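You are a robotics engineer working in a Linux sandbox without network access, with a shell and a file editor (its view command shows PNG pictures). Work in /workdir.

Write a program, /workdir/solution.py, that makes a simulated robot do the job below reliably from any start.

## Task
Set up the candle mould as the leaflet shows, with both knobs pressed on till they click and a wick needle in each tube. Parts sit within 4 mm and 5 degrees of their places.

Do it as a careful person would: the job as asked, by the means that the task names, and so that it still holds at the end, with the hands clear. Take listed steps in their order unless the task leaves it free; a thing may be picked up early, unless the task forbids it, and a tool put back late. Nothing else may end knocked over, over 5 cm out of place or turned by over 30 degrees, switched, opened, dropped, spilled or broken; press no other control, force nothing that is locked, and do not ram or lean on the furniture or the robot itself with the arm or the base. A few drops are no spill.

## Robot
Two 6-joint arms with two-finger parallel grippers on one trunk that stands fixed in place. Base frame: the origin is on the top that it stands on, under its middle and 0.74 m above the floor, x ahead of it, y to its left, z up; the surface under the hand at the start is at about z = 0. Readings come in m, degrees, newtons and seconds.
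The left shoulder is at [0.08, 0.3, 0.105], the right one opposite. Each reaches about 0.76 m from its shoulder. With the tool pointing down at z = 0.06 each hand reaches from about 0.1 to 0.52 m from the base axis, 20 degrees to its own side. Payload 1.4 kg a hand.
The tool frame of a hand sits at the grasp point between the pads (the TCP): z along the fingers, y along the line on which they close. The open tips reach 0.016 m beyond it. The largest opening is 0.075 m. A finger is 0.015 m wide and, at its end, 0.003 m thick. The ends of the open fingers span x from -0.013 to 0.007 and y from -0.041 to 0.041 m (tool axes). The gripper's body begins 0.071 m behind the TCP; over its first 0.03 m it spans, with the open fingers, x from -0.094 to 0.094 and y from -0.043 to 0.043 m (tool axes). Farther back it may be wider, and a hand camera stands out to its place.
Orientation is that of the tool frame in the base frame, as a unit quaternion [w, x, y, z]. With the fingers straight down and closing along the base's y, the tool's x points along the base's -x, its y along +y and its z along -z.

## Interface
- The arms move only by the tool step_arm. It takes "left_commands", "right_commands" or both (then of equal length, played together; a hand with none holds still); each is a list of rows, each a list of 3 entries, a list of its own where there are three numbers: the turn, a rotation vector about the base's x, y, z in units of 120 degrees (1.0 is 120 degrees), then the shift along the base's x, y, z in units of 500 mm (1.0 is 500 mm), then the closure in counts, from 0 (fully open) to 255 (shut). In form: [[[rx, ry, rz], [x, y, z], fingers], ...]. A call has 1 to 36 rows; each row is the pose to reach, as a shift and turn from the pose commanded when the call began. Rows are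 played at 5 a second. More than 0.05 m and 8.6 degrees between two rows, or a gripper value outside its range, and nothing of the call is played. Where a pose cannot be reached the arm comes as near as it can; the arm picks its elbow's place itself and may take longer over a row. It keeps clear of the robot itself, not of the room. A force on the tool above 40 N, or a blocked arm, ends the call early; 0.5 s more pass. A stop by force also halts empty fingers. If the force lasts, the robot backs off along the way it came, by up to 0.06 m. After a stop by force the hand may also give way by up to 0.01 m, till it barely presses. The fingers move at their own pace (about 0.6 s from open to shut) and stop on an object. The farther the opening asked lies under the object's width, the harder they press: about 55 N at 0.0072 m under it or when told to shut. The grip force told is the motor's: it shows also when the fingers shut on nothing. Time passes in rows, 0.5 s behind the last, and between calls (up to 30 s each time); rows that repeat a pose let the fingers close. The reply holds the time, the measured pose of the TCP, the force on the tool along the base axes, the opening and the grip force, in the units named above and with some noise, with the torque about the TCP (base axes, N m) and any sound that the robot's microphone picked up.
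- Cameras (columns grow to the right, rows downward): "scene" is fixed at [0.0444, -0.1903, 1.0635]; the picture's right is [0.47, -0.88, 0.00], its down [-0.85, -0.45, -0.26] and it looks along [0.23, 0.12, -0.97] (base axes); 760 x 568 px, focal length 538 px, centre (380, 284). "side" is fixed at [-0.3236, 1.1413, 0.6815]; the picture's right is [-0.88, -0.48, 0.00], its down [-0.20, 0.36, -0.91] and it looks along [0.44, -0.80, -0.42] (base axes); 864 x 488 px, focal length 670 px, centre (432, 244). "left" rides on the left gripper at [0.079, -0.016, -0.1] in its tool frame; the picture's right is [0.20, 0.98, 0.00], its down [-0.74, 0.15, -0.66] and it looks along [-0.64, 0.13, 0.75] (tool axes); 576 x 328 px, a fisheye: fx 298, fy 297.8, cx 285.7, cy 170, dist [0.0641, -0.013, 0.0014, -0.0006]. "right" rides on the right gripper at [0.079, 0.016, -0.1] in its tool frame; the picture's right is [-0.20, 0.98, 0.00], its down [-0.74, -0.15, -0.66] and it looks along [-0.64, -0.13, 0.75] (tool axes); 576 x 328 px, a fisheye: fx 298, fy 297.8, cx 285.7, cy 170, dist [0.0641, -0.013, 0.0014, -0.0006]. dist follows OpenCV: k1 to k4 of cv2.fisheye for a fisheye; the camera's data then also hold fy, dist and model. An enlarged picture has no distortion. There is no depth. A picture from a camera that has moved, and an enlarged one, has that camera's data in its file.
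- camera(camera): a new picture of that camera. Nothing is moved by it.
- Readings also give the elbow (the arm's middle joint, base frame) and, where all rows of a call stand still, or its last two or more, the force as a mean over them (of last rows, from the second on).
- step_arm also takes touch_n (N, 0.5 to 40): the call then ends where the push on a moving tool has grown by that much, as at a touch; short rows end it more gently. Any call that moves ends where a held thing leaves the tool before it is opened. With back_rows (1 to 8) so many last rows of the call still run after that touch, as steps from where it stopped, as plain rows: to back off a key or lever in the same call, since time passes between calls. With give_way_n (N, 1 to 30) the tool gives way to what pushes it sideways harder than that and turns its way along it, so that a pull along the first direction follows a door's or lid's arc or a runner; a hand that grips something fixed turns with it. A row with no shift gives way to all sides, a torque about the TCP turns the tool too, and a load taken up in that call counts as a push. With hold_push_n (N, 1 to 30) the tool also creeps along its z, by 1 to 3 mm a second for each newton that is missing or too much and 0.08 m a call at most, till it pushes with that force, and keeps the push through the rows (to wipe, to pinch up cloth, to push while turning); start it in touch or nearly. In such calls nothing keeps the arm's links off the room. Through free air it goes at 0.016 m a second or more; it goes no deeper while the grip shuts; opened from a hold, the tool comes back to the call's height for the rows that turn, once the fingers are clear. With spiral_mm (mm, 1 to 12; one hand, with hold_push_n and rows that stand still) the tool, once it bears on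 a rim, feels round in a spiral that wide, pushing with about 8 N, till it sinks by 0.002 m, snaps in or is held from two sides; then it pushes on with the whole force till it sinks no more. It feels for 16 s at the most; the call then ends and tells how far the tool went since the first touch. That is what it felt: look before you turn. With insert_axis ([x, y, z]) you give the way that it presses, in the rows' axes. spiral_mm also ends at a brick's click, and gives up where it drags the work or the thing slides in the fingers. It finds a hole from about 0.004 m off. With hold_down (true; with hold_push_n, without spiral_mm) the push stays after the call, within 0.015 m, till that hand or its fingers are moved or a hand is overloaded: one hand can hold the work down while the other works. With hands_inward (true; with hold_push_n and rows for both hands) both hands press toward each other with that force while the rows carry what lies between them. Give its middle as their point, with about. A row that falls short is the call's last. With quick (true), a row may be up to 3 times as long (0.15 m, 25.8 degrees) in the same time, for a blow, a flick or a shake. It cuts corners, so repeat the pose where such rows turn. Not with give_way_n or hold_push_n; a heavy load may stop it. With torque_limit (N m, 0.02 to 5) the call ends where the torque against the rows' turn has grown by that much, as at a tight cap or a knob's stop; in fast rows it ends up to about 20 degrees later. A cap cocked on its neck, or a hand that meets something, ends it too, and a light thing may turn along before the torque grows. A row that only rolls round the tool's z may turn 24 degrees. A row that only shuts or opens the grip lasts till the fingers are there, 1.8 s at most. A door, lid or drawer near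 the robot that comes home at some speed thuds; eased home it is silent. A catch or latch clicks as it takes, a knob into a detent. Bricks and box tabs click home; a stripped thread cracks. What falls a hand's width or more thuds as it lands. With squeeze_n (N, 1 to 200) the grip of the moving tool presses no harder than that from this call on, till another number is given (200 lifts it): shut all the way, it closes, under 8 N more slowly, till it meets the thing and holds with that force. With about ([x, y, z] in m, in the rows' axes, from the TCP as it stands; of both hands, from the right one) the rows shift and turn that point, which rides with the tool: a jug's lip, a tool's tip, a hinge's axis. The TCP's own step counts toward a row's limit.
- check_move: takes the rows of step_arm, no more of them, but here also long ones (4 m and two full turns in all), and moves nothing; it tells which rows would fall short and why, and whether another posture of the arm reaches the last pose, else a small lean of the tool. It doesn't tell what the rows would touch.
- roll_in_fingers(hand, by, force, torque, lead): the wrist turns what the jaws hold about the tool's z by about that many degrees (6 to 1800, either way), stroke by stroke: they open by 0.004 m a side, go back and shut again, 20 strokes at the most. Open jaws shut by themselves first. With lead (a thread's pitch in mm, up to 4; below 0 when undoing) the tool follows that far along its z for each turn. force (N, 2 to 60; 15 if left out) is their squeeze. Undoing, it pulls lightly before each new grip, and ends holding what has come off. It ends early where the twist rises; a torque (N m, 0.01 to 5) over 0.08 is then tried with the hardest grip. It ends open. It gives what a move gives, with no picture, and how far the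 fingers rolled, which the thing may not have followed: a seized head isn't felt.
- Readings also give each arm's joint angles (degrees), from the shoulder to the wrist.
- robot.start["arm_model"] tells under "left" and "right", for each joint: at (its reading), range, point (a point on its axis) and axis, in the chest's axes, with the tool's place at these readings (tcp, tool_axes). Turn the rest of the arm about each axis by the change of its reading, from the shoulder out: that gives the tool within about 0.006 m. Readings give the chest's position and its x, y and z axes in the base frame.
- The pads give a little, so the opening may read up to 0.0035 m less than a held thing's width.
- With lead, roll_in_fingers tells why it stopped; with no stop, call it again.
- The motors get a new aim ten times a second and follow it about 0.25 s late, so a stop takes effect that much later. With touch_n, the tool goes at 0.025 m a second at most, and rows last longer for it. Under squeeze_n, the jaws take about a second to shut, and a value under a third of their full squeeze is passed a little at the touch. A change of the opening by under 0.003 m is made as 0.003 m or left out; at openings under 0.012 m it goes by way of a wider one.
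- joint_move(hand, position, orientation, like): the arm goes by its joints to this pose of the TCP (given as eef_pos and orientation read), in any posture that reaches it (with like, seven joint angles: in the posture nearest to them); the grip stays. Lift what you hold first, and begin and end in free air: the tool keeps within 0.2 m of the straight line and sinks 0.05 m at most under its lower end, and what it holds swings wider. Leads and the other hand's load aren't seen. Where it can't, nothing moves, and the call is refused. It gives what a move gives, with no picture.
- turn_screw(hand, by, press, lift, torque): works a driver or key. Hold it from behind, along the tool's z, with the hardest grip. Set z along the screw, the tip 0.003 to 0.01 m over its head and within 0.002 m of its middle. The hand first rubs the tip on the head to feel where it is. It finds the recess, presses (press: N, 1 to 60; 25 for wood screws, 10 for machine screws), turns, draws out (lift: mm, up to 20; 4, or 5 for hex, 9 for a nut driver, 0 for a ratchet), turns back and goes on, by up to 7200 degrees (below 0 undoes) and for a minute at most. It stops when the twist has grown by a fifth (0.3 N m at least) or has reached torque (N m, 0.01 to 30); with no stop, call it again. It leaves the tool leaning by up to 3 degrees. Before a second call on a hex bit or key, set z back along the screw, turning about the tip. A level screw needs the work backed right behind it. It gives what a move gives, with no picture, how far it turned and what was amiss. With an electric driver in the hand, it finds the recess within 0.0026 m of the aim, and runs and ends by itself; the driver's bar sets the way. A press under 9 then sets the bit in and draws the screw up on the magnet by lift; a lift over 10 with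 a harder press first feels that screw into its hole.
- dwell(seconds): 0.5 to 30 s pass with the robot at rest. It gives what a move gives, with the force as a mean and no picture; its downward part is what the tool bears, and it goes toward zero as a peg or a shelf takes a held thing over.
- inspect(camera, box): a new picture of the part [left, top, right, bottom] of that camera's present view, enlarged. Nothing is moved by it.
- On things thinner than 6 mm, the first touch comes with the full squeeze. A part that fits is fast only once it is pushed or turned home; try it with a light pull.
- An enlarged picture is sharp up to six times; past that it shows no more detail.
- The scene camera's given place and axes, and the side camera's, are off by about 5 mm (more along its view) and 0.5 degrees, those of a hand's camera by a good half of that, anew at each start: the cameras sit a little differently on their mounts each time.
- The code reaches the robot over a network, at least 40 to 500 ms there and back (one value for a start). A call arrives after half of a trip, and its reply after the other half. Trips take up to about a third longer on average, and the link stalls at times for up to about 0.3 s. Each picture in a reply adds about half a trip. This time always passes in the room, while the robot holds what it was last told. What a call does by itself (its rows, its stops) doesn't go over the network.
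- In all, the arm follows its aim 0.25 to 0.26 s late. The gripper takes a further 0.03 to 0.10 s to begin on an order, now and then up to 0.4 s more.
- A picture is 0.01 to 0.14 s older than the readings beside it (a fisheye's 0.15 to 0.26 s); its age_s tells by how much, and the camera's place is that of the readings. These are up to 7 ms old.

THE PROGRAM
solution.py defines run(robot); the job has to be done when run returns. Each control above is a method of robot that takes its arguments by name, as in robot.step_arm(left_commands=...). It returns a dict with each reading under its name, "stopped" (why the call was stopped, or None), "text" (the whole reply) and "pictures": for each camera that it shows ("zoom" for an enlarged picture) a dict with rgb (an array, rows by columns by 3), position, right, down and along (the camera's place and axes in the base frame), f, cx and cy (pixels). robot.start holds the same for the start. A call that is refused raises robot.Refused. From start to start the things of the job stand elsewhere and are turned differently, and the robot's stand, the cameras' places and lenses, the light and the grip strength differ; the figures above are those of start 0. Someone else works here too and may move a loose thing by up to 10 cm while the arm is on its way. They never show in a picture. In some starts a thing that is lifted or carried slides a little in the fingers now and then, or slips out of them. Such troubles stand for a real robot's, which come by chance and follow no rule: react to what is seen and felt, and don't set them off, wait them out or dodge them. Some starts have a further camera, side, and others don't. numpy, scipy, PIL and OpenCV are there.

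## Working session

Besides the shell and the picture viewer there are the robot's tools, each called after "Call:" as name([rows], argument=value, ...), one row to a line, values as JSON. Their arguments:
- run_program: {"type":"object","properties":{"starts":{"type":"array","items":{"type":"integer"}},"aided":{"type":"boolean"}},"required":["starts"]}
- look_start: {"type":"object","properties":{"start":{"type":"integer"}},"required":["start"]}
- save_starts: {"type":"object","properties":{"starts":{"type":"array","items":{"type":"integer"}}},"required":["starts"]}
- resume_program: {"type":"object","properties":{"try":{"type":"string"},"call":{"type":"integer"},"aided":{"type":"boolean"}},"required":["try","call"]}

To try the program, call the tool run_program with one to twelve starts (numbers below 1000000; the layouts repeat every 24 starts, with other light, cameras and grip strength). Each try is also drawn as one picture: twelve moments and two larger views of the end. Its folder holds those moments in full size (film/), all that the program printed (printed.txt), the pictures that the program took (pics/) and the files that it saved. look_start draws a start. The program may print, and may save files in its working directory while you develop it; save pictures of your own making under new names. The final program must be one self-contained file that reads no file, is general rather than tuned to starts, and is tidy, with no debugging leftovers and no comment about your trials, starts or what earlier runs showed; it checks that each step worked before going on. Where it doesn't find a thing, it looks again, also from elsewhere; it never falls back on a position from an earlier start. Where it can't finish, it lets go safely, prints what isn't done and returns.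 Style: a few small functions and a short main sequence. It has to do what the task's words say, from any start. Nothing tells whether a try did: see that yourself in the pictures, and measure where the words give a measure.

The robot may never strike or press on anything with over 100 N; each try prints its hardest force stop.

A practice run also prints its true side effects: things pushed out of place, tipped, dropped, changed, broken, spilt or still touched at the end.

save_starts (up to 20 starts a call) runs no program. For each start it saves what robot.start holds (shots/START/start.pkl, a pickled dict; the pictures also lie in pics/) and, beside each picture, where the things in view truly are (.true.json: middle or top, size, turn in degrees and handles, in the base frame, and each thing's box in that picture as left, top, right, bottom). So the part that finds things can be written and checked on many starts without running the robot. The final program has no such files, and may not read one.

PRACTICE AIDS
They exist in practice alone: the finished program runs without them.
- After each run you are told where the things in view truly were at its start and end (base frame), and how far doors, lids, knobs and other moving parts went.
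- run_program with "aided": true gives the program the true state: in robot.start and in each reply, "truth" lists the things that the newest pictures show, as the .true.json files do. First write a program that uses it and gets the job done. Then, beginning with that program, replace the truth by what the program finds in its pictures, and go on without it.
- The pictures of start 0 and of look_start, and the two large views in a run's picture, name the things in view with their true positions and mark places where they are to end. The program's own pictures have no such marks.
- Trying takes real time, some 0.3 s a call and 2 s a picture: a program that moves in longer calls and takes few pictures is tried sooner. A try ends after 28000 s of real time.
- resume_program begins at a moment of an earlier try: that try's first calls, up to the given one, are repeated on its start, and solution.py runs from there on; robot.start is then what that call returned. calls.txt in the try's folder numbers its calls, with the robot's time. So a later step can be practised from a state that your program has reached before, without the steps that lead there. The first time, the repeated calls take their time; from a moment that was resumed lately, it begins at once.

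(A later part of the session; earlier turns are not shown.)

```bash
cd /workdir && sed -n 860,1320p solution.py
```

```text
                       [0.08, 0.05, 0.05, 0.07, 0.07, 0.07], [14, 10, 3, 0.006, 0.022, 0.012],
                       [3, 3, 3, 0.0045, 0.0045, 0.0045]])
WIDEST, MOST_LEAD = 75, 3.5


class Trouble(Exception):
    """A step did not work."""


class Arm:
    """One arm. Postures are joint readings; poses are where the links truly are, as far as that is known."""

    def __init__(self, robot, name, belief):
        self.robot, self.name, self.side, self.belief = robot, name, SIDES[name], belief
        self.block = belief.block(ARM_ERRORS.size)
        self.joints, self.drag, self.opening, self.sounds, self.failures = np.zeros(6), 0, WIDEST, '', []
        self.read(robot.start)
        self.reset_aim()

    def read(self, reply):
        place, (w, *xyz) = reply[self.name + '_eef_pos'], reply[self.name + '_orientation']
        joints = joints_for(self.side, pose(1000 * np.array(place), Rotation.from_quat([*xyz, w]).as_matrix()))[0]
        self.belief.forget(np.arange(18, 24) + self.block.start, np.exp(-abs(joints - self.joints) / 3))
        self.joints, self.gap = joints, 1000 * reply[self.name + '_finger_gap']
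        self.force = np.array(reply[self.name + '_force'])
        self.sounds += str(reply.get('heard') or '')

    def errors(self, states=None):
        values = (self.belief.mean if states is None else states)[..., self.block]
        return np.moveaxis(values.reshape(*values.shape[:-1], 6, 6) * ARM_ERRORS, -2, 0)

    def bend(self, joints, errors):
        """By how much the joints truly stand beyond these readings."""
        frames = links(self.side, joints)
        weight = apply(frames[6], [-30, 0, -105])
        lever = np.stack([np.cross(frame[..., :3, axis], frame[..., :3, 3] - weight)[..., 2]
                          for frame, axis in zip(frames, JOINT_AXES)], -1) * joint_signs(self.side)
        load = np.tanh(lever / 5) + self.drag * np.eye(6)[0]
        return errors[0] + errors[1] * lever / 100 + errors[2] * load + errors[3]

    def foot(self, errors):
        return twisted(np.eye(4), errors[4], shoulder(self.side))

    def links(self, joints, states=None):
        errors = self.errors(states)
        return links(self.side, joints + self.bend(joints, errors), self.foot(errors))

    def solve(self, tool):
        """The postures that truly give these poses, and how many degrees they keep from any limit."""
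        errors = self.errors()
        true, margin = joints_for(self.side, inverse(self.foot(errors)) @ tool)
        joints = true - self.bend(true - errors[0], errors)
        return joints, np.minimum(margin, joint_margin(joints))

    def tool(self, states=None):
        return self.links(self.joints, states)[6]

    def things(self):
        return arm_things(self.side, self.links(self.joints), self.gap)

    def picture(self, box=(75, 0, 500, 270)):
        """A view from the hand's camera, and the function that gives that camera's true pose."""
        self.read(self.robot.dwell(seconds=0.5))
        view = View(self.robot.inspect(camera=self.name, box=list(box))['pictures']['zoom'])
        mount = inverse(links(self.side, self.joints)[6]) @ view.frame
        return view, lambda states: self.tool(states) @ twisted(mount, self.errors(states)[5], mount[:3, 3])

    def reset_aim(self):
        """Takes the motors to aim at where the arm is, as they do after a move that the robot has cut short."""
        self.aim, self.lead = self.joints, np.zeros(6)

    def command(self, aims):
        """Sends these postures as the motors' aims."""
        aims = np.clip(aims, *JOINT_RANGE)
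        aims = np.vstack([steps_between(self.side, *pair, 35) for pair in zip([self.aim, *aims], aims)])
        fingers = int(round(255 * (1 - self.opening / WIDEST)))
        for rows in batches(aims, 24):
            twists = twist_between(links(self.side, self.aim)[6], links(self.side, rows)[6])
            commands = [[(move[3:] / np.radians(120)).tolist(), (move[:3] / 500).tolist(), fingers] for move in twists]
            try:
                reply = self.robot.step_arm(**{self.name + '_commands': commands})
            except self.robot.Refused as refusal:
                raise Trouble(f'a move of the {self.name} arm was refused: {refusal}') from None
            self.read(reply)
            self.aim = rows[-1]
            if reply['stopped'] or 'out of reach' in reply['text']:
                self.reset_aim()
                raise Trouble(f'the {self.name} arm {reply["stopped"] or "fell short"}')

    def follow(self, path, gain=0.7):
        """Goes through these postures, and learns how far the aims have to lead the soft joints."""
        for change in np.diff(np.r_[self.joints[0], path[:, 0]]):
            self.drag = np.clip(self.drag + np.sign(change) * (change / 0.15) ** 2, -1, 1)
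        self.command(path + self.lead)
        self.lead = np.clip(self.lead + gain * (path[-1] - self.joints), -MOST_LEAD, MOST_LEAD)

    def can_reach(self, tool):
        return self.solve(tool)[1] > -3

    def reach(self, tool, gain=0.7):
        self.follow(steps_between(self.side, self.aim - self.lead, self.solve(tool)[0], 15), gain)

    def glide(self, goal, step=12, gain=0.7, strain=35):
        """Moves the tool in a straight line, so many mm a call, and tells whether it got there.

        It eases off where it is held back till its aim is strain mm ahead of it, or till it pushes hard.
        """
        start, lead, wound = self.tool(), self.lead, 0
        twist = twist_between(start, goal)
        count, way = int(max(length(twist[:3]) / step, np.degrees(length(twist[3:])) / 4)) + 1, unit(twist[:3])
        for share in np.arange(1, count + 12) / count:
            tool = twisted(start, min(share, 1) * twist, start[:3, 3])
            if not self.can_reach(tool):
                return False
            self.reach(tool, gain)
            behind = (tool - self.tool())[:3, 3] @ way
            if share >= 1 and behind < 3:
                return True
            if behind + wound > strain or (behind > 2 and -self.force @ way > 22) or (share >= 1 and not gain):
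                break
            lead, wound = (self.lead, 0) if behind < 2 else (lead, wound + gain * behind)
        self.lead = lead
        self.reach(pose(-behind * way) @ tool, 0)
        return False

    def rise(self, height, *how):
        return self.glide(shift(z=height) @ self.tool(), *how)

    def miss(self, goal, points=np.zeros((1, 3))):
        """How far these points, which ride with the tool, are from their goal; height counts less."""
        return length((apply(self.tool(), points) - apply(goal, points)) * [1, 1, 0.4]).max()

    def settle(self, goal, within, tries, points=np.zeros((1, 3))):
        """Corrects the tool's pose in free air till the points are so near to their places."""
        lead = self.lead
        for _ in range(tries if self.can_reach(goal) else 0):
            if self.miss(goal, points) > within:
                self.reach(goal, 0.5)
        if self.miss(goal, points) > within + 3:
            self.lead = lead
            self.reach(self.tool(), 0)
            raise Trouble(f'the {self.name} hand does not get to its place')

    def set_fingers(self, opening):
        self.opening = np.clip(opening, 0, WIDEST)
        self.command(np.array([self.aim] * 2))


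# ---------------------------------------------------------------- keeping track of the parts

# the leaflet's steps in their order: the kind of part and its place on the base (y, z)
STEPS = [('plate', 0, POST_TOP)] + [(name, sign * y, z) for name, y, z in (
    ('knob', PEG_Y, PLATE_TOP), ('thick tube', THICK_Y, TUBE_FOOT), ('slim tube', SLIM_Y, TUBE_FOOT),
    ('red needle', THICK_Y, TUBE_FOOT + 33), ('blue needle', SLIM_Y, TUBE_FOOT + 33)) for sign in (1, -1)]
# the heights over its place at which each kind of part is lined up, just before it enters a hole
GATES = {'plate': [30], 'knob': [18], 'thick tube': [82, 58], 'slim tube': [82, 58],
         'red needle': [90, 14], 'blue needle': [90, 14]}
KIT = ['plate'] + 2 * ['thick tube'] + 2 * ['knob'] + 2 * ['slim tube'] + 2 * ['red needle'] + 2 * ['blue needle']
NESTS = {'slim tube': SLIM_NESTS, 'red needle': NEEDLE_NESTS, 'blue needle': NEEDLE_NESTS}
LEANS = [UPRIGHT, *(shift(z=37) @ turn(2, np.arange(0, 360, 40)) @ turn(1, 15) @ shift(z=-37))]
TABLE_SPOTS = np.mgrid[90:620:30, -750:751:30, 15:16].reshape(3, -1).T
END_FOR_END = {name: [shift(z=z) @ UPENDED] for name, z in (('knob', 30), ('thick tube', 135), ('slim tube', 135))}


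class Part:
    """A loose thing. Its pose is uncertain, or unknown; while it is held, it is kept in the tool's axes."""

    def __init__(self, name, belief):
        self.name, self.model, self.belief = name, Thing(name, np.eye(4)), belief
        self.block, self.slot, self.hand, self.known = belief.block(6), None, None, False

    def expect(self, frame, place, degrees, hand=None):
        """Starts anew from this pose, which may be off by so many mm and degrees."""
        self.belief.forget(self.block)
        self.known, self.hand, self.rest, self.room = True, hand, frame, freedom(place, degrees)
        self.pivot = apply(frame, GRIPS[self.name].spots[0])

    def expect_resting(self, frame):
        self.expect(frame, [3, 3, 1.5], [2, 2, 3])

    def expect_in_hand(self, frame, hand):
        self.expect(frame, [1.2, 0.6, 1.2], [1, 1.5, 1], hand)

    def lose(self):
        self.known, self.hand, self.slot = False, None, None

    def own_frame(self, states=None):
        mix = (self.belief.mean if states is None else states)[..., self.block]
        return twisted(self.rest, mix @ self.room, self.pivot)

    def frame(self, states=None):
        return self.hand.tool(states) @ self.own_frame(states) if self.hand else self.own_frame(states)

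    def thing(self):
        return self.model.at(self.frame())

    def offset(self, other):
        """By how many mm and degrees the part is off the other's pose, turns that make no difference aside."""
        own = self.thing()
        axes = [2, 1] if self.name == 'plate' else [2]
        agreement = (own.frame[:3, axes] * other.frame[:3, axes]).sum(0)
        return length(own.middle - other.middle), np.degrees(np.arccos(min(agreement[0], *abs(agreement), 1)))

    def sits_in(self, slot):
        """Whether the part is all the way down in the slot, whose holes leave it a little play."""
        return abs(self.thing().middle - slot.middle)[2] < 4.5 and max(self.offset(slot)) < 7


class World:
    """The arms, the fixed things and the parts. Poses are reckoned from where the fixtures were first seen."""

    def __init__(self, robot):
        self.robot, self.belief = robot, Belief()
        self.arms = [Arm(robot, name, self.belief) for name in SIDES]
        self.parts = [Part(name, self.belief) for name in KIT]
        self.scene_block = self.belief.block(6)
        self.origin, self.fixtures, self.slots, self.leaflet, self.stand = None, [], [], [], stand_things()
        self.misses, self.tried, self.neglect = [], [], np.ones(len(TABLE_SPOTS))

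    def load(self, arm):
        return next((part for part in self.parts if part.hand is arm), None)

    def loose(self, name=None):
        """The known parts, or those of one kind, that are neither held nor home."""
        return [part for part in self.parts
                if part.known and not part.slot and not part.hand and name in (None, part.name)]

    def open_slots(self):
        return [slot for slot in self.slots if all(part.slot is not slot for part in self.parts)]

    def give_up(self, part):
        """Drops what is known of a part, and distrusts that place from now on."""
        self.misses.append(part.thing())
        part.lose()

    def things(self, *without):
        """All known things but the given parts and arms."""
        return (self.leaflet + self.fixtures + self.stand
                + [part.thing() for part in self.parts if part.known and part not in without]
                + [thing for arm in self.arms if arm not in without for thing in arm.things()])

    def scene_picture(self):
        """A view from the scene camera at twice its size, and the function that gives that camera's true pose."""
        rows, columns = (size // 2 for size in self.robot.start['pictures']['scene']['rgb'].shape[:2])
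        tiles = [[self.robot.inspect(camera='scene', box=[x, y, x + columns, y + rows])['pictures']['zoom']
                  for x in (0, columns)] for y in (0, rows)]
        view = View(dict(tiles[0][0], rgb=np.vstack([np.hstack([tile['rgb'] for tile in row]) for row in tiles])))
        given = view.frame
        return view, lambda states: twisted(given, states[..., self.scene_block] @ freedom(7, 0.4), given[:3, 3])

    def see_fixtures(self, view, cameras, trials=2000):
        """Learns where the camera is from the fixtures and from the parts that are already in their places."""
        placed = [part for part in self.parts if part.slot]
        shapes = [SHAPES['fixtures']]
        for part in placed:
            _, y, z = (inverse(self.origin) @ part.slot.frame)[:3, 3]
            shapes.append(part.model.shape + ([z, 0, y, 0, 0] * 2 + [0, 0]))
        return self.belief.observe(view, cameras, lambda states: self.origin, np.vstack(shapes),
                                   lambda: [thing for thing in self.things(*placed) if thing not in self.fixtures],
                                   0.45, trials=trials)

    def see_fingers(self, arm, view, cameras):
        hand = hand_shape() + finger_shape(arm.gap, UNKNOWN, FINGER[:3])
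        return self.belief.observe(view, cameras, arm.tool, finger_shape(arm.gap, STEEL, FINGER[2:]),
                                   lambda: [Thing('hand', arm.tool(), hand)], 0.4, freedom(0.8, 0.3))

    def see_part(self, part, view, cameras):
        return self.belief.observe(view, cameras, part.frame, part.model.shape, lambda: self.things(part), 0.45)

    def see_better(self, part, view, cameras, quality, frames, room, pivot):
        """Seeks the part round these poses, and takes it to be there if that fits clearly better than quality."""
        frames = list(frames) + [part.frame() @ flip for flip in END_FOR_END.get(part.name, [])]
        others, spacing = self.things(part), part.model.spacing
        enough = max(100, 0.9 * spacing * Edges(view, [part.thing()], others, spacing).weight.sum())
        fits = [Fit(view, [part.model.at(frame)], others, room, pivot, spacing) for frame in frames]
        frames = np.array([fit.motion for fit in fits]) @ frames
        above_table = clearance([], frames, part.model.balls()) > -5
        marks = above_table * [fit.quality * min(fit.seen / enough, 1) for fit in fits]
        if marks.max() < max(quality + (0.25 if part.slot else 0.1), 0.58):
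            return quality
        frame = frames[marks.argmax()]
        if part.hand:
            part.expect_in_hand(inverse(part.hand.tool()) @ frame, part.hand)
        else:
            part.expect(frame, 1.5, 1.5)
        return self.see_part(part, view, cameras)

    def confirm(self, arm, part):
        """Finds the pose of a resting part with the hand's camera, and tells whether it is there or hidden."""
        view, cameras = arm.picture()
        self.see_fixtures(view, cameras)
        start = part.thing()
        shown, whole = (len(Edges(view, [start], others, 3).points) for others in (self.things(part), []))
        if shown <= 0.3 * whole:
            return True
        quality = self.see_part(part, view, cameras)
        for room in (freedom([10, 10, 1], [1, 1, 8]), freedom([6, 6, 9], 6)):
            quality = self.see_better(part, view, cameras, quality, [start.frame], room, start.middle)
        return quality > 0

    def check_load(self, part):
        """Finds how the part lies in the fingers: as it was gripped, unless it is seen to have slid or swung."""
        arm = part.hand
        view, cameras = arm.picture()
        self.see_fixtures(view, cameras)
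        slid = length(apply(part.own_frame(), GRIPS[part.name].spots[0]) - part.pivot) > 4
        part.expect_in_hand(part.own_frame() if slid else part.rest, arm)
        quality, tool = self.see_part(part, view, cameras), arm.tool()
        frames = tool @ turn(1, [0] if quality > 0.65 else np.arange(-90, 91, 15)) @ part.rest
        room = freedom([8, 0.5, 8], [1, 6, 1], tool[:3, :3])
        self.see_better(part, view, cameras, quality, frames, room, tool[:3, 3])

    def find_fixtures(self, view, sway=0):
        found, sure = Search(view, self.things()).find('fixtures', sway)
        if sure > 0.45:
            level = turn(2, np.degrees(np.arctan2(*found.frame[1::-1, 0])))
            place = view.eye - apply(level, apply(inverse(found.frame), view.eye))
            self.origin = shift(*place[:2]) @ level
            self.fixtures = [Thing(name, self.origin) for name in FIXTURES]
            self.slots = [Thing(name, self.origin @ shift(0, y, z)) for name, y, z in STEPS]

    def review(self, view):
        """Gives up the parts that are gone from their places, and tells whether the leaflet has to be sought.

        A tube in the rack is mostly hidden; it is vouched for by its needle.
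        """
        things = {part: part.thing() for part in self.parts if part.known}
        search = Search(view, self.things(*things) + list(things.values()))
        for part, thing in things.items():
            if not (part.slot and 'tube' in part.name) and search.lacks(thing):
                part.lose()
        return all(map(search.lacks, self.leaflet))

    def find_leaflet(self, view):
        search = Search(view, self.things()[len(self.leaflet):])
        search.ignore_print()
        found, sure = search.find('leaflet')
        self.leaflet = [found] if sure > 0.35 else self.leaflet

    def seek_missing(self, view, cameras):
        search = Search(view, self.things(), self.misses)
        for part in self.parts:
            if not part.known:
                self.seek(part, search, cameras)

    def glance(self, arm):
        """Looks for the missing parts with the hand's camera."""
        picture = arm.picture()
        self.see_fixtures(*picture)
        self.seek_missing(*picture)

    def survey(self):
        """Looks over the table with the scene camera."""
        view, cameras = self.scene_picture()
        if not self.fixtures:
            self.find_fixtures(view)
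        if self.fixtures:
            self.see_fixtures(view, cameras)
            if self.review(view):
                self.find_leaflet(view)
            self.seek_missing(view, cameras)

    def seek(self, part, search, cameras):
        """Looks for a part in its holder, in the places that are being filled, and on the table."""
        frames = [self.origin @ shift(*spot, NEST_FLOOR) @ lean for spot in NESTS.get(part.name, []) for lean in LEANS]
        frames += [shift(z=height) @ slot.frame for slot in self.open_slots()[:2] for height in (0, 12, 24)
                   if slot.name == part.name and slot in self.tried]
        things = [thing for thing in map(part.model.at, frames)
                  if all(length(thing.middle - other.middle) > 15 for other in search.known if other.name == part.name)]
        options = [search.check(thing, freedom([1.5, 1.5, 0], [2, 2, 0])) for thing in things]
        found, sure = max(options, key=lambda option: option[1], default=(None, 0))
        if sure < 0.4:
            found, sure = search.find(part.name)
            sure -= 0.1
        if sure > 0.4:
            part.expect_resting(found.frame)
            self.see_part(part, search.view, cameras)
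            search.add(part.thing())


# ---------------------------------------------------------------- choosing how to hold a part

class Grips:
    """The ways to hold a kind of part: poses of the tool in its axes, each with a cost.

    The fingers close across one of the spots, lean by up to tilt degrees from the part's axis (best by under lean),
    and reach by one of the depths beyond the spot. A long part had better not be seen end on, nor a needle be
    held by its shaft.
    """

    def __init__(self, name, width, spots, tilt, lean, depths):
        self.width, self.spots = width, np.array(spots, float)
        self.least_gap = 2 if 'needle' in name else width - 5
        ways = [(spot, angle, depth) for spot in self.spots for angle in range(-tilt, tilt + 1, 10) for depth in depths]
        across = turn(2, 90 if name == 'plate' else 0)
        tools = np.array([pose(spot) @ across @ turn(1, angle) @ turn(0, 180) @ shift(2, 0, depth - 16)
                          for spot, angle, depth in ways])
        costs = np.array([(length(spot - self.spots[0]) / 70) ** 2 + min(angle ** 2 / lean ** 2, 4) + 3 / depth
                          for spot, angle, depth in ways])
        if 'tube' in name or 'needle' in name:
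            costs += 5 * np.maximum(unit(apply(tools, camera_place(0)) - self.spots[0])[:, 2], 0) ** 10
        if 'needle' in name:
            costs += 5 * (tools[:, 2, 3] < 80)
        clear = clearance([Thing(name, np.eye(4))], tools, hand_balls(0, width + 8), table=-1e3) > 2.3
        self.tools, self.costs = tools[clear], costs[clear]


TUBE_SPOTS = [(0, 0, z) for z in (102, 109, 80, 55)]
NEEDLE_SPOTS = [(0, 0, z) for z in (101, 62, 50)]
PLATE_SPOTS = [(0, y, 7) for y in (0, -22, 22, -45, 45, -68, 68, -90, 90)]
GRIPS = {'plate': Grips('plate', 48, PLATE_SPOTS, 60, 45, (1.5, 4, 8)),
         'knob': Grips('knob', 25.8, [(0, 0, 21)], 180, 35, (5, 8, 12)),
         'thick tube': Grips('thick tube', 31, TUBE_SPOTS, 130, 80, (4, 8, 12)),
         'slim tube': Grips('slim tube', 24, TUBE_SPOTS, 130, 80, (4, 8, 12)),
         'red needle': Grips('red needle', 14.8, NEEDLE_SPOTS, 130, 80, (2.5, 5, 8)),
         'blue needle': Grips('blue needle', 14.8, NEEDLE_SPOTS, 130, 80, (2.5, 5, 8))}
LIFT, DEAR, TOO_DEAR = 55, 7, 25


def shortfall(value, wanted, scale):
    return (np.maximum(wanted - value, 0) / scale) ** 2


def way_out(thing, things):
    """The shift that lifts the thing free: straight up or else aslant; none where something lies on it."""
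    steps = np.arange(0, 125, 5)
    for way in [Z, *apply(turn(2, np.arange(0, 360, 30)), X + 0.8 * Z)]:
        room = clearance(things, pose(np.outer(steps, way)) @ thing.frame, thing.balls(), table=-1e3)
        far = max(LIFT, steps[np.argmax(room > 8)])
        if room[0] < -8 or room[steps <= far].min() > min(room[0], 0) - 4:
            return far * way
    return np.zeros(3)


class Holds:
    """For each arm and grip, the cheapest pose in which the hand holds the thing and can lift it free.

    wanted marks the pairs of arm and grip that are worth working out; with held, that grip is the only one.
    """

    def __init__(self, arms, thing, things, wanted=True, held=None):
        self.arms, self.thing, self.things, grips = arms, thing, things, GRIPS[thing.name]
        self.grips, self.grip_costs = (grips.tools, grips.costs) if held is None else (held[None], np.zeros(1))
        self.way_out = way_out(thing, things)
        self.rise = self.way_out[2]
        frame = thing.frame if thing.name == 'plate' else along(thing.axis, thing.frame[:3, 3])
        spin = 180 if thing.name == 'plate' else 15 if held is None else 3
        tools = frame @ turn(2, np.arange(0, 360, spin)) @ self.grips[:, None]
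        costs = np.full((len(arms), *tools.shape[:2]), np.inf)
        level = (abs(tools[..., 2, 1]) < 0.55) & (tools[..., 2, 2] < 0.1) & (self.rise > 0)
        for arm, cost, fit in zip(arms, costs, np.broadcast_to(np.asarray(wanted)[..., None] & level, costs.shape)):
            cost[fit] = [value for batch in batches(tools[fit], 300) for value in self.rate(arm, batch)]
        self.costs, self.tools = costs.min(-1), tools[np.arange(len(tools)), costs.argmin(-1)]
        self.usable, self.cheapest = self.costs < TOO_DEAR, (self.costs + self.grip_costs).min(initial=np.inf)

    def rate(self, arm, tools):
        """What speaks against each pose: too little room, joints near their limits, a slant, a blocked view,
        and nearness to a pose that has failed."""
        joints, margin = arm.solve(shift(z=np.linspace(0, self.rise, 4))[:, None] @ tools)
        margin, costs = margin.min(0), np.full(len(tools), np.inf)
        reached = margin > 2
```

```bash
cd /workdir && sed -n 1320,1808p solution.py
```

```text
        reached = margin > 2
        tools, balls = tools[reached], hand_balls(arm.side, GRIPS[self.thing.name].width + 8)
        room = arm_clearance(arm.links(joints[:, reached]), self.things, balls, 12, -4).min(0)
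        sight = np.linspace(tools[:, :3, 3], apply(tools, camera_place(arm.side)) + 40 * Z, 12)[2:]
        view = clearance(self.things, pose(sight), np.zeros((1, 4)), 10, -1e3).min(0)
        costs[reached] = (shortfall(room, 10, 3) + shortfall(margin[reached], 12, 4) + (tools[:, 2, 1] / 0.3) ** 2
                          + np.minimum(shortfall(view, 9, 5), 5))
        for failure in arm.failures:
            costs[reached] += 6 * np.exp(-((twist_between(failure, tools) / [25, 25, 25, 0.4, 0.4, 0.4]) ** 2).sum(-1))
        return costs


class Move:
    """The cheapest way to take a thing in one of the first holds and to set it down in one of the second."""

    def __init__(self, take, put):
        costs = take.grip_costs + take.costs + put.costs
        best = np.unravel_index(costs.argmin(), costs.shape)
        self.cost, self.arm, self.grip = costs[best], take.arms[best[0]], take.grips[best[1]]
        self.start, self.tool, self.way_out, self.target = take.thing, take.tools[best], take.way_out, put.thing


def free_spots(name, things, count=60):
    """The thing at places on the table that have room all round them."""
    random = np.random.default_rng(len(things))
    stances = [on_table(name, stance) for stance in LOOKS[name][1][:2 if name == 'knob' else 1]]
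    places = random.uniform([150, -380, 0], [450, 380, 360], (30 * count, 3))
    spots = [stances[k % len(stances)] for k in range(len(places))]
    frames = shift(*places.T[:2]) @ turn(2, places[:, 2]) @ np.array([spot.frame for spot in spots])
    room = clearance(things, frames, stances[0].balls(), 60, -1e3)
    return [stances[0].at(frames[k]) for k in np.argsort(-np.minimum(room, 45), kind='stable')[:count] if room[k] > 15]


def detour(take, put, things):
    """The first of two moves that bring a thing to its goal by way of the table, with the cost of both."""
    options = []
    for spot in free_spots(take.thing.name, things):
        between = Holds(take.arms, spot, things, take.usable | put.usable)
        options.append(Move(take, between))
        options[-1].cost += Move(between, put).cost
        if options[-1].cost < take.cheapest + put.cheapest + 4:
            break
    return min((move for move in options if move.cost < 2 * TOO_DEAR), key=lambda move: move.cost, default=None)


# ---------------------------------------------------------------- getting about

def steps_up(arm, joints, things, balls):
    """Postures that raise the tool straight up from these joints, as long as it needs and gains room by that."""
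    path, margin = arm.solve(shift(z=np.arange(0, 61, 12)) @ arm.links(joints)[6])
    room = arm_clearance(arm.links(path), things, balls, 40)
    useful = (margin[1:] > 3) & (room[1:] > room[:-1] - 1) & (room[:-1] < 35)
    return np.vstack([joints, path[1:1 + np.cumprod(useful).sum()]])


def travel(world, arm, posture):
    """Takes the arm, with its load, through free air to that posture."""
    load, balls = world.load(arm), hand_balls(arm.side, max(arm.gap, arm.opening))
    if load:
        own = load.model.balls()
        balls = np.vstack([balls, np.c_[apply(load.own_frame(), own[:, :3]), own[:, 3]]])
    things = world.things(arm, load)
    out, back = (steps_up(arm, joints, things, balls) for joints in (arm.joints, posture))
    paths = (route(arm, out[-1], back[-1], things, balls, room) for room in (25, 12, 4))
    path = next((path for path in paths if path is not None), None)
    if path is None:
        raise Trouble(f'there is no free way for the {arm.name} arm')
    arm.follow(np.vstack([out, path, back[::-1]]))


def travel_to(world, arm, tool):
    posture, margin = arm.solve(tool)
    if margin < 0:
        raise Trouble('a pose is out of reach')
    travel(world, arm, posture)


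def park(world, arms, posture=PARK):
    for arm in arms:
        if abs(arm.joints - posture).max() > 3:
            travel(world, arm, posture)
            arm.reset_aim()


def in_gaze(arm, tools, targets, degrees, distance):
    """For each target and pose of the tool, whether the target is so near to the camera and its line of sight."""
    sights = targets[:, None] - apply(tools, camera_place(arm.side))
    ahead = (unit(sights) * (tools[:, :3, :3] @ unit(np.array([-0.45, -0.1 * arm.side, 0.9])))).sum(-1)
    return (ahead > np.cos(np.radians(degrees))) & (length(sights) < distance)


def viewpoints(world, arm, targets, count):
    """Unlike postures, well clear of everything, in which the hand's camera sees one of the targets."""
    postures = np.random.default_rng(0).uniform([-75, -35, 35, -50, 30, -100], [75, 75, 150, 80, 150, 100], (30000, 6))
    tools = arm.links(postures)[6]
    sensible = (tools[:, 2, 3] > 170) & (tools[:, 2, 2] < -0.3) & (length(tools[:, :3, 3] - shoulder(arm.side)) < 520)
    postures = postures[sensible][in_gaze(arm, tools[sensible], targets, 26, 340).any(0)][:400]
    postures = postures[arm_clearance(arm.links(postures), world.things(arm), hand_balls(arm.side, WIDEST), 50) > 45]
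    chosen = [CARRY]
    while len(postures) and len(chosen) <= count:
        apart = length(postures[:, None] - chosen).min(1)
        chosen.append(postures[apart.argmax() if chosen[1:] else apart.argmin()])
    return chosen[1:]


def calibrate(world, arm):
    """Learns how the arm differs from its readings, by looking at the fixtures and at its own fingers."""
    looks = 0
    for posture in viewpoints(world, arm, np.array([thing.middle for thing in world.fixtures[:3]]), 10):
        with suppress(Trouble):
            travel(world, arm, posture)
            picture = arm.picture()
            world.see_fingers(arm, *picture)
            looks += world.see_fixtures(*picture, 2000 if looks else 8000) > 0
        if looks == 4:
            return park(world, [arm])
    raise Trouble(f'the {arm.name} hand could not be located')


def look_round(world):
    """Surveys the table with the arms out of the way, and with the arms elsewhere while something is missing."""
    for posture in (PARK, CARRY):
        park(world, world.arms, posture)
        world.survey()
        if all(part.known for part in world.parts):
            break
    park(world, world.arms)


def spots_shown(world, arm, posture):
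    """Which spots of the table the hand's camera shows in that posture."""
    frames = arm.links(posture)
    things, eye = world.things(arm) + arm_things(arm.side, frames, arm.gap), apply(frames[6], camera_place(arm.side))
    return in_gaze(arm, frames[6][None], TABLE_SPOTS, 33, 420)[:, 0] & unhidden(things, eye, TABLE_SPOTS)


def search_by_hand(world, name):
    """Looks with the hands' cameras till such a part is found, first at the spots that have been seen least."""
    park(world, world.arms)
    scene_eye = View(world.robot.start['pictures']['scene']).eye
    worth = np.where(unhidden(world.things(), scene_eye, TABLE_SPOTS), 0.15, 1)
    worth *= np.minimum(300 / length(TABLE_SPOTS - world.origin[:3, 3]), 1) ** 4
    options = [(arm, posture, spots_shown(world, arm, posture)) for arm in world.arms
               for posture in viewpoints(world, arm, TABLE_SPOTS[::19], 80)]
    for _ in range(12):
        arm, posture, shown = max(options, key=lambda option: option[2] @ (worth * world.neglect))
        world.neglect[shown] *= 0.2
        park(world, [other for other in world.arms if other is not arm])
        travel(world, arm, posture)
        world.glance(arm)
        if world.loose(name):
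            return
    raise Trouble(f'no {name} is found')


def seek_base(world):
    """Looks for the base of the rack with the hands' cameras, each swung over the table step by step."""
    for arm in world.arms:
        for yaw in (-10, 15, 40):
            travel(world, arm, STOOP + [yaw, 0, 0, 0, 0, 0])
            world.find_fixtures(arm.picture()[0], sway=2.5)
            if world.fixtures:
                return
        park(world, [arm])
    raise Trouble('the base of the rack is not found')


def prepare(world):
    """Swings the arms aside, finds the things and locates both hands among them."""
    for arm in world.arms:
        arm.follow(np.vstack([steps_between(arm.side, arm.joints, CARRY), steps_between(arm.side, CARRY, PARK)]))
    look_round(world)
    if not world.fixtures:
        seek_base(world)
        look_round(world)
    for arm in world.arms:
        calibrate(world, arm)


# ---------------------------------------------------------------- handling a part

def best_opening(world, arm, part, tool, spare):
    """The opening, of those that leave so much to spare round the part, that keeps the most room on both sides."""
    width, frames = GRIPS[part.name].width, shift(z=np.arange(0, LIFT, 10)) @ tool
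    return width + max(spare, key=lambda more: min(more / 2, clearance(
        world.things(arm, part), frames, hand_balls(arm.side, width + more), 15, -1e3).min()))


def grips(arm, part):
    return GRIPS[part.name].least_gap < arm.gap < GRIPS[part.name].width + 2


def sight(world, part, move):
    """Comes down over the part, looking where it truly lies till it lies still. Gives the pose for the grip."""
    arm, relative = move.arm, inverse(move.start.frame) @ move.tool
    holds = Holds([], move.start, world.things(part, *world.arms))
    travel_to(world, arm, shift(z=LIFT) @ move.tool)
    part.expect_resting(part.frame())
    for height in [LIFT] + 8 * [22]:
        before = part.thing()
        arm.glide(shift(z=height) @ before.frame @ relative, 20)
        if not world.confirm(arm, part):
            world.give_up(part)
            world.glance(arm)
            raise Trouble(f'the {part.name} is not where it was')
        planned, now = holds.rate(arm, np.array([move.tool, part.frame() @ relative]))
        if now > planned + 6 or part.offset(move.start)[1] > 15:
            raise Trouble(f'the {part.name} does not lie as planned')
        if height < LIFT and part.offset(before)[0] < 1.5:
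            break
        if height < LIFT:
            part.expect_resting(part.frame())
    return part.frame() @ relative


def take(world, part, move):
    """Grips the part."""
    arm = move.arm
    arm.set_fingers(best_opening(world, arm, part, move.tool, (6, 8, 11, 14, 18, 24)))
    tool = sight(world, part, move)
    try:
        arm.settle(shift(z=22) @ tool, 1.5, 3)
        if arm.glide(tool, 6, strain=12):
            arm.settle(tool, 1, 2)
        elif arm.miss(tool) > 4.5:
            raise Trouble(f'the fingers did not get round the {part.name}')
        arm.set_fingers(0)
        if not grips(arm, part):
            raise Trouble(f'the fingers missed the {part.name}')
    except Trouble:
        arm.failures.append(tool)
        raise
    off = (inverse(arm.tool()) @ tool)[:3, 3]
    part.expect_in_hand(shift(off[0], 0, off[2]) @ inverse(move.grip), arm)


def line_up(world, part, goal, height, within):
    """Brings the held part to a pose, with its points of that height so near, looking again after each correction."""
    arm, ends = part.hand, np.array([[0, PEG_Y, 0], [0, -PEG_Y, 0]] if part.name == 'plate' else [height * Z])
    tool = goal @ inverse(part.own_frame())
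    if not arm.glide(tool, 10, strain=14) and arm.miss(tool) > 4:
        raise Trouble(f'the {part.name} is held up')
    for _ in range(5):
        world.check_load(part)
        tool, points = goal @ inverse(part.own_frame()), apply(part.own_frame(), ends)
        if arm.miss(tool, points) < within:
            return
        arm.settle(tool, 0.8 * within, 5, points)


def slide_down(arm, seat, slack):
    """Lets the tool down to the height of its seat, and tells whether it got that near. If not, it wiggles."""
    for push in (7, 12, 12):
        arm.rise(seat - push - arm.tool()[2, 3], 4, 0, 12)
        if arm.tool()[2, 3] < seat + slack:
            return True
        angles = np.arange(13) * np.pi / 3
        arm.follow(arm.solve(shift(4 * np.cos(angles), 4 * np.sin(angles), -7) @ arm.tool())[0], 0)
    return False


def press(arm):
    """Pushes straight down, harder and harder, till something clicks; without a click, it tries a light pull."""
    rest, arm.sounds = arm.aim, ''
    for depth in range(5, 100, 5):
        arm.command(joints_for(arm.side, shift(z=-depth) @ links(arm.side, rest)[6])[0][None])
        clicked = 'snap' in arm.sounds or 'click' in arm.sounds
        if clicked or length(arm.force) > 34:
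            break
    arm.command(steps_between(arm.side, arm.aim, rest, 15))
    loose, arm.sounds = not clicked and arm.rise(10, 4, 0.7, 16), ''
    if loose:
        raise Trouble('the knob did not click')


def lower(world, part, goal, gates):
    """Lines the held part up at each of the heights over its goal, and lets it down there."""
    arm = part.hand
    world.check_load(part)
    for gate in gates:
        line_up(world, part, shift(z=gate) @ goal, gates[0] - gate, 1 if gate == gates[-1] else 2)
    tool = goal @ inverse(part.own_frame())
    arm.glide(shift(z=gates[-1] - 12 if gates else 4) @ tool, 2.5 if gates else 10, 0.5, 12)
    if not slide_down(arm, tool[2, 3], 6 if part.name == 'knob' else 4):
        raise Trouble(f'the {part.name} did not go down')


def release(world, part, frame, slot):
    """Lets go of the part, which should now rest at that pose, and takes the hand up."""
    arm = part.hand
    part.expect_resting(frame)
    part.slot = slot
    arm.set_fingers(best_opening(world, arm, part, arm.tool(), (8, 11, 14)))
    arm.rise(22, 8)
    arm.rise(LIFT - 22, 20)


def let_go(world, arm):
    """Lowers what the hand still holds till it rests on something, opens the hand and takes it up."""
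    if part := world.load(arm):
        if grips(arm, part):
            arm.rise(-arm.tool()[2, 3], 8, 0, 12)
            part.expect_resting(part.frame())
        else:
            part.lose()
    if not arm.opening:
        arm.set_fingers(arm.gap + 12)
    arm.rise(np.clip(200 - arm.tool()[2, 3], 0, 40), 8)


def put(world, part, target):
    """Carries the held part to the target, lets go there and looks how it has come to rest.

    A level hand would press a knob askew; it only sets the knob on its peg, to be taken anew from above.
    """
    arm, slot = part.hand, target if target in world.slots else None
    world.check_load(part)
    holds = Holds([arm], target, world.things(part, *world.arms), held=inverse(part.own_frame()))
    if holds.cheapest > 2 * TOO_DEAR:
        raise Trouble(f'the {part.name} cannot be set down as it is held')
    tool = holds.tools[0, 0]
    goal, gates = tool @ part.own_frame(), GATES[part.name] if slot else []
    if part.name == 'knob' and tool[2, 2] > -0.6:
        slot = None
    fast = slot and part.name == 'knob'
    travel_to(world, arm, shift(z=holds.rise) @ tool)
    try:
        lower(world, part, goal, gates)
        if fast:
            press(arm)
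    except Trouble:
        arm.failures.append(tool)
        if not arm.rise(max(tool[2, 3] + holds.rise - arm.tool()[2, 3], 0), 6, 0.7, 20):
            let_go(world, arm)
        raise
    release(world, part, goal, slot)
    if not fast and not world.confirm(arm, part):
        raise Trouble(f'the {part.name} is not seen where it was put')
    if slot and not part.sits_in(slot):
        part.slot = None
        raise Trouble(f'the {part.name} does not sit right')


def spot_aside(world, part):
    """A free place on the table where the part can be set down as it is held."""
    things = world.things(part, *world.arms) + world.slots
    grip = inverse(part.own_frame())
    options = [Holds([part.hand], spot, things, held=grip) for spot in free_spots(part.name, things)]
    if not options:
        raise Trouble('there is no free place')
    return min(options, key=lambda holds: holds.cheapest).thing


def carry(world, part, move):
    """Makes one move. A knob that is on its peg is only pressed; a part that does not go in is set aside."""
    arm, target = move.arm, move.target
    park(world, [other for other in world.arms if other is not arm])
    take(world, part, move)
    world.tried.append(target)
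    if part.name == 'knob' and target in world.slots and part.sits_in(target):
        press(arm)
        return release(world, part, target.frame, target)
    if not arm.glide(pose(move.way_out) @ arm.tool()):
        arm.failures.append(move.tool)
        raise Trouble(f'the {part.name} does not come free')
    for attempt in range(5):
        try:
            return put(world, part, target if attempt < 3 else spot_aside(world, part))
        except Trouble as trouble:
            if not part.hand or not grips(arm, part) or attempt == 4:
                raise
            print(trouble)


# ---------------------------------------------------------------- the job

PATIENCE = 10  # so many moves and troubles in a row may pass without one more part coming home


def move_aside(world, part):
    things = world.things(part, *world.arms)
    slot = next(slot for slot in world.open_slots() if slot.name == part.name)
    take_holds = Holds(world.arms, part.thing(), things)
    put_holds = Holds(world.arms, slot, world.fixtures + world.leaflet + world.stand)
    return detour(take_holds, put_holds, things + world.slots)


def move_home(world, parts, slot):
    """The part that is easiest to take to the slot, and the move that takes it there or first to a better place."""
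    options = []
    for part in parts:
        things = world.things(part, *world.arms)
        options.append((Holds(world.arms, part.thing(), things), Holds(world.arms, slot, things), part))
    take_holds, put_holds, part = min(options, key=lambda pair: min(Move(*pair[:2]).cost, pair[0].cheapest + 2 * DEAR))
    move = Move(take_holds, put_holds)
    if move.cost > take_holds.cheapest + put_holds.cheapest + DEAR:
        other = detour(take_holds, put_holds, take_holds.things + world.slots)
        if other and other.cost + 2 < move.cost:
            return part, other
    return part, move


def distance(part, thing):
    return clearance([thing], part.frame(), part.model.balls(), 150, -1e3)


def shut_in(world, part, slot):
    """Whether the part lies in the slot's way or would be much harder to take once the slot is filled."""
    if part.name == slot.name or distance(part, slot) > 100:
        return False
    things = world.things(part, *world.arms)
    now, later = (Holds(world.arms, part.thing(), others).cheapest for others in (things, things + [slot]))
    return now < TOO_DEAR and (distance(part, slot) < 5 or later > now + DEAR)


def next_move(world, slot):
    """The part to move next so as to fill the slot, and its move."""
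    if not world.loose(slot.name):
        search_by_hand(world, slot.name)
    for part in world.loose():
        if shut_in(world, part, slot) and (move := move_aside(world, part)):
            return part, move
    parts = world.loose(slot.name)
    wanted, move = move_home(world, [part for part in parts if distance(part, slot) < 0] or parts, slot)
    if move.cost < 2 * TOO_DEAR:
        return wanted, move
    for part in sorted(world.loose(), key=lambda part: distance(part, wanted.thing())):
        if part is not wanted and distance(part, wanted.thing()) < 60 and (move := move_aside(world, part)):
            return part, move
    for part in parts:
        world.give_up(part)
    raise Trouble(f'there is no way to hold the {slot.name}')


def recover(world):
    """Frees the hands and finds out how things stand."""
    for arm in world.arms:
        let_go(world, arm)
    look_round(world)


def heed_pops(world):
    """After a pop, no knob counts as fast."""
    for arm in world.arms:
        for part in world.parts:
            if part.name == 'knob' and 'pop' in arm.sounds:
                part.slot = None
        arm.sounds = ''


def assemble(world):
    """Fills the slots in their order. It looks round after each trouble and at the end."""
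    troubled, patience, fewest = False, PATIENCE, len(STEPS)
    while patience:
        try:
            heed_pops(world)
            if troubled or not world.open_slots():
                recover(world)
            if not world.open_slots():
                return
            troubled = False
            carry(world, *next_move(world, world.open_slots()[0]))
        except Trouble as trouble:
            print(trouble)
            troubled = True
        patience = PATIENCE if len(world.open_slots()) < fewest else patience - 1
        fewest = min(fewest, len(world.open_slots()))


def finish(world):
    """Lets go of what is still held, takes the hands clear and tells what is not done."""
    for arm in world.arms:
        with suppress(Trouble):
            let_go(world, arm)
        with suppress(Trouble):
            park(world, [arm])
    missing = [slot.name for slot in world.open_slots()] if world.slots else KIT
    print('Not in place: ' + ', '.join(missing) if missing else 'The candle mould is set up.')


def run(robot):
    world = World(robot)
    try:
        prepare(world)
        assemble(world)
    except Trouble as trouble:
        print(trouble)
    finally:
        finish(world)
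```

```bash
cd /workdir && ls runs | tail -8; cat lg.sh; echo; cat tr.sh; echo; for r in $(ls runs | tail -3); do ls runs/$r; done
```

```text
040_start1024
040_start1025
040_start1026
040_start1027
040_start1028
040_start1029
040_start1030
040_start1031
#!/bin/bash
# lg.sh RUN_startN from-pattern nlines width [skip]: compact log view
awk "/$2/{f=1} f" /workdir/runs/$1/log.txt | grep -v "fixtures  ok\|^ *settle\|^ *cmd\|^ *glide \[" | sed 's/^ *//; s/  */ /g; s/ call [0-9]* t[0-9]*$//; s/\[ /[/g; s/\. / /g; s/\.\]/]/g; s/ needle/N/g; s/ part / /' | cut -c1-${4:-150} | tail -n +${5:-1} | head -${3:-60}

#!/bin/bash
# tr.sh RUN_startN [before] [after] [width]: the lines round each first TROUBLE
grep -v "fixtures  ok\|^ *settle\|^ *cmd\|^ *glide \[\|fixtures  FAIL" /workdir/runs/$1/log.txt | sed 's/^ *//; s/  */ /g; s/ call [0-9]* t[0-9]*$//; s/\[ /[/g; s/\. / /g; s/\.\]/]/g; s/ needle/N/g; s/ part / /; s/; the commanded pose.*//' | uniq | grep -B${2:-5} -A${3:-2} "^TROUBLE" | cut -c1-${4:-150}

calls.txt
film
film.png
pics
printed.txt
solution.py
calls.txt
film
film.png
pics
printed.txt
solution.py
calls.txt
film
film.png
pics
printed.txt
solution.py
```

```bash
cd /workdir && for r in $(ls runs | tail -4); do for p in $(find runs/$r -name printed.txt | sort); do echo "== $p"; cut -c1-170 $p | head -20; done; done
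```

```text
== runs/040_start1028/printed.txt
the knob is not where it was
the knob does not lie as planned
the fingers missed the blue needle
The candle mould is set up.
== runs/040_start1029/printed.txt
the knob did not click
The candle mould is set up.
== runs/040_start1030/printed.txt
the left arm stopped in row 8 (left hand): the held thing left the tool; the commanded pose is now the measured one
the fingers missed the red needle
The candle mould is set up.
== runs/040_start1031/printed.txt
The candle mould is set up.
```

```bash
cd /workdir && for d in runs/*_start10{08,09,1?,2?,3?}; do [ -f $d/printed.txt ] || continue; s=$(cmp -s $d/solution.py solution.py && echo same || echo DIFF); echo "== $d $s calls=$(wc -l < $d/calls.txt)"; cut -c1-150 $d/printed.txt | grep -v "^The candle mould is set up" ; done
```

```text
== runs/038_start1008 same calls=805
the thick tube does not lie as planned
the red needle does not lie as planned
== runs/038_start1009 same calls=765
the red needle is not seen where it was put
== runs/038_start1010 same calls=789
== runs/038_start1011 same calls=745
the red needle is not seen where it was put
== runs/038_start1012 same calls=867
the knob is not where it was
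the knob does not lie as planned
the thick tube is not where it was
== runs/038_start1013 same calls=899
the knob is not where it was
the left arm stopped in row 1 (left hand): the held thing left the tool; the commanded pose is now the measured one
== runs/038_start1014 same calls=767
== runs/038_start1015 same calls=789
the plate is not where it was
== runs/039_start1016 same calls=803
== runs/039_start1017 same calls=903
the right arm stopped in row 1 (right hand): the held thing left the tool; the commanded pose is now the measured one
the right arm stopped in row 1 (right hand): the held thing left the tool; the commanded pose is now the measured one
the left arm stopped in row 1 (left hand): the held thing left the tool; the commanded pose is now the measured one
== runs/039_start1018 same calls=810
== runs/039_start1019 same calls=826
== runs/039_start1020 same calls=846
the knob is not where it was
the thick tube does not lie as planned
== runs/039_start1021 same calls=729
== runs/039_start1022 same calls=786
== runs/039_start1023 same calls=874
the thick tube is not where it was
the right arm fell short
the right arm fell short
the red needle is held up
the red needle cannot be set down as it is held
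the red needle cannot be set down as it is held
== runs/040_start1024 same calls=1026
the red needle does not lie as planned
the red needle does not come free
the red needle does not lie as planned
the fingers missed the red needle
the red needle does not lie as planned
the fingers missed the red needle
the fingers missed the red needle
== runs/040_start1025 same calls=733
== runs/040_start1026 same calls=711
== runs/040_start1027 same calls=803
== runs/040_start1028 same calls=828
the knob is not where it was
the knob does not lie as planned
the fingers missed the blue needle
== runs/040_start1029 same calls=851
the knob did not click
== runs/040_start1030 same calls=866
the left arm stopped in row 8 (left hand): the held thing left the tool; the commanded pose is now the measured one
the fingers missed the red needle
== runs/040_start1031 same calls=721
```

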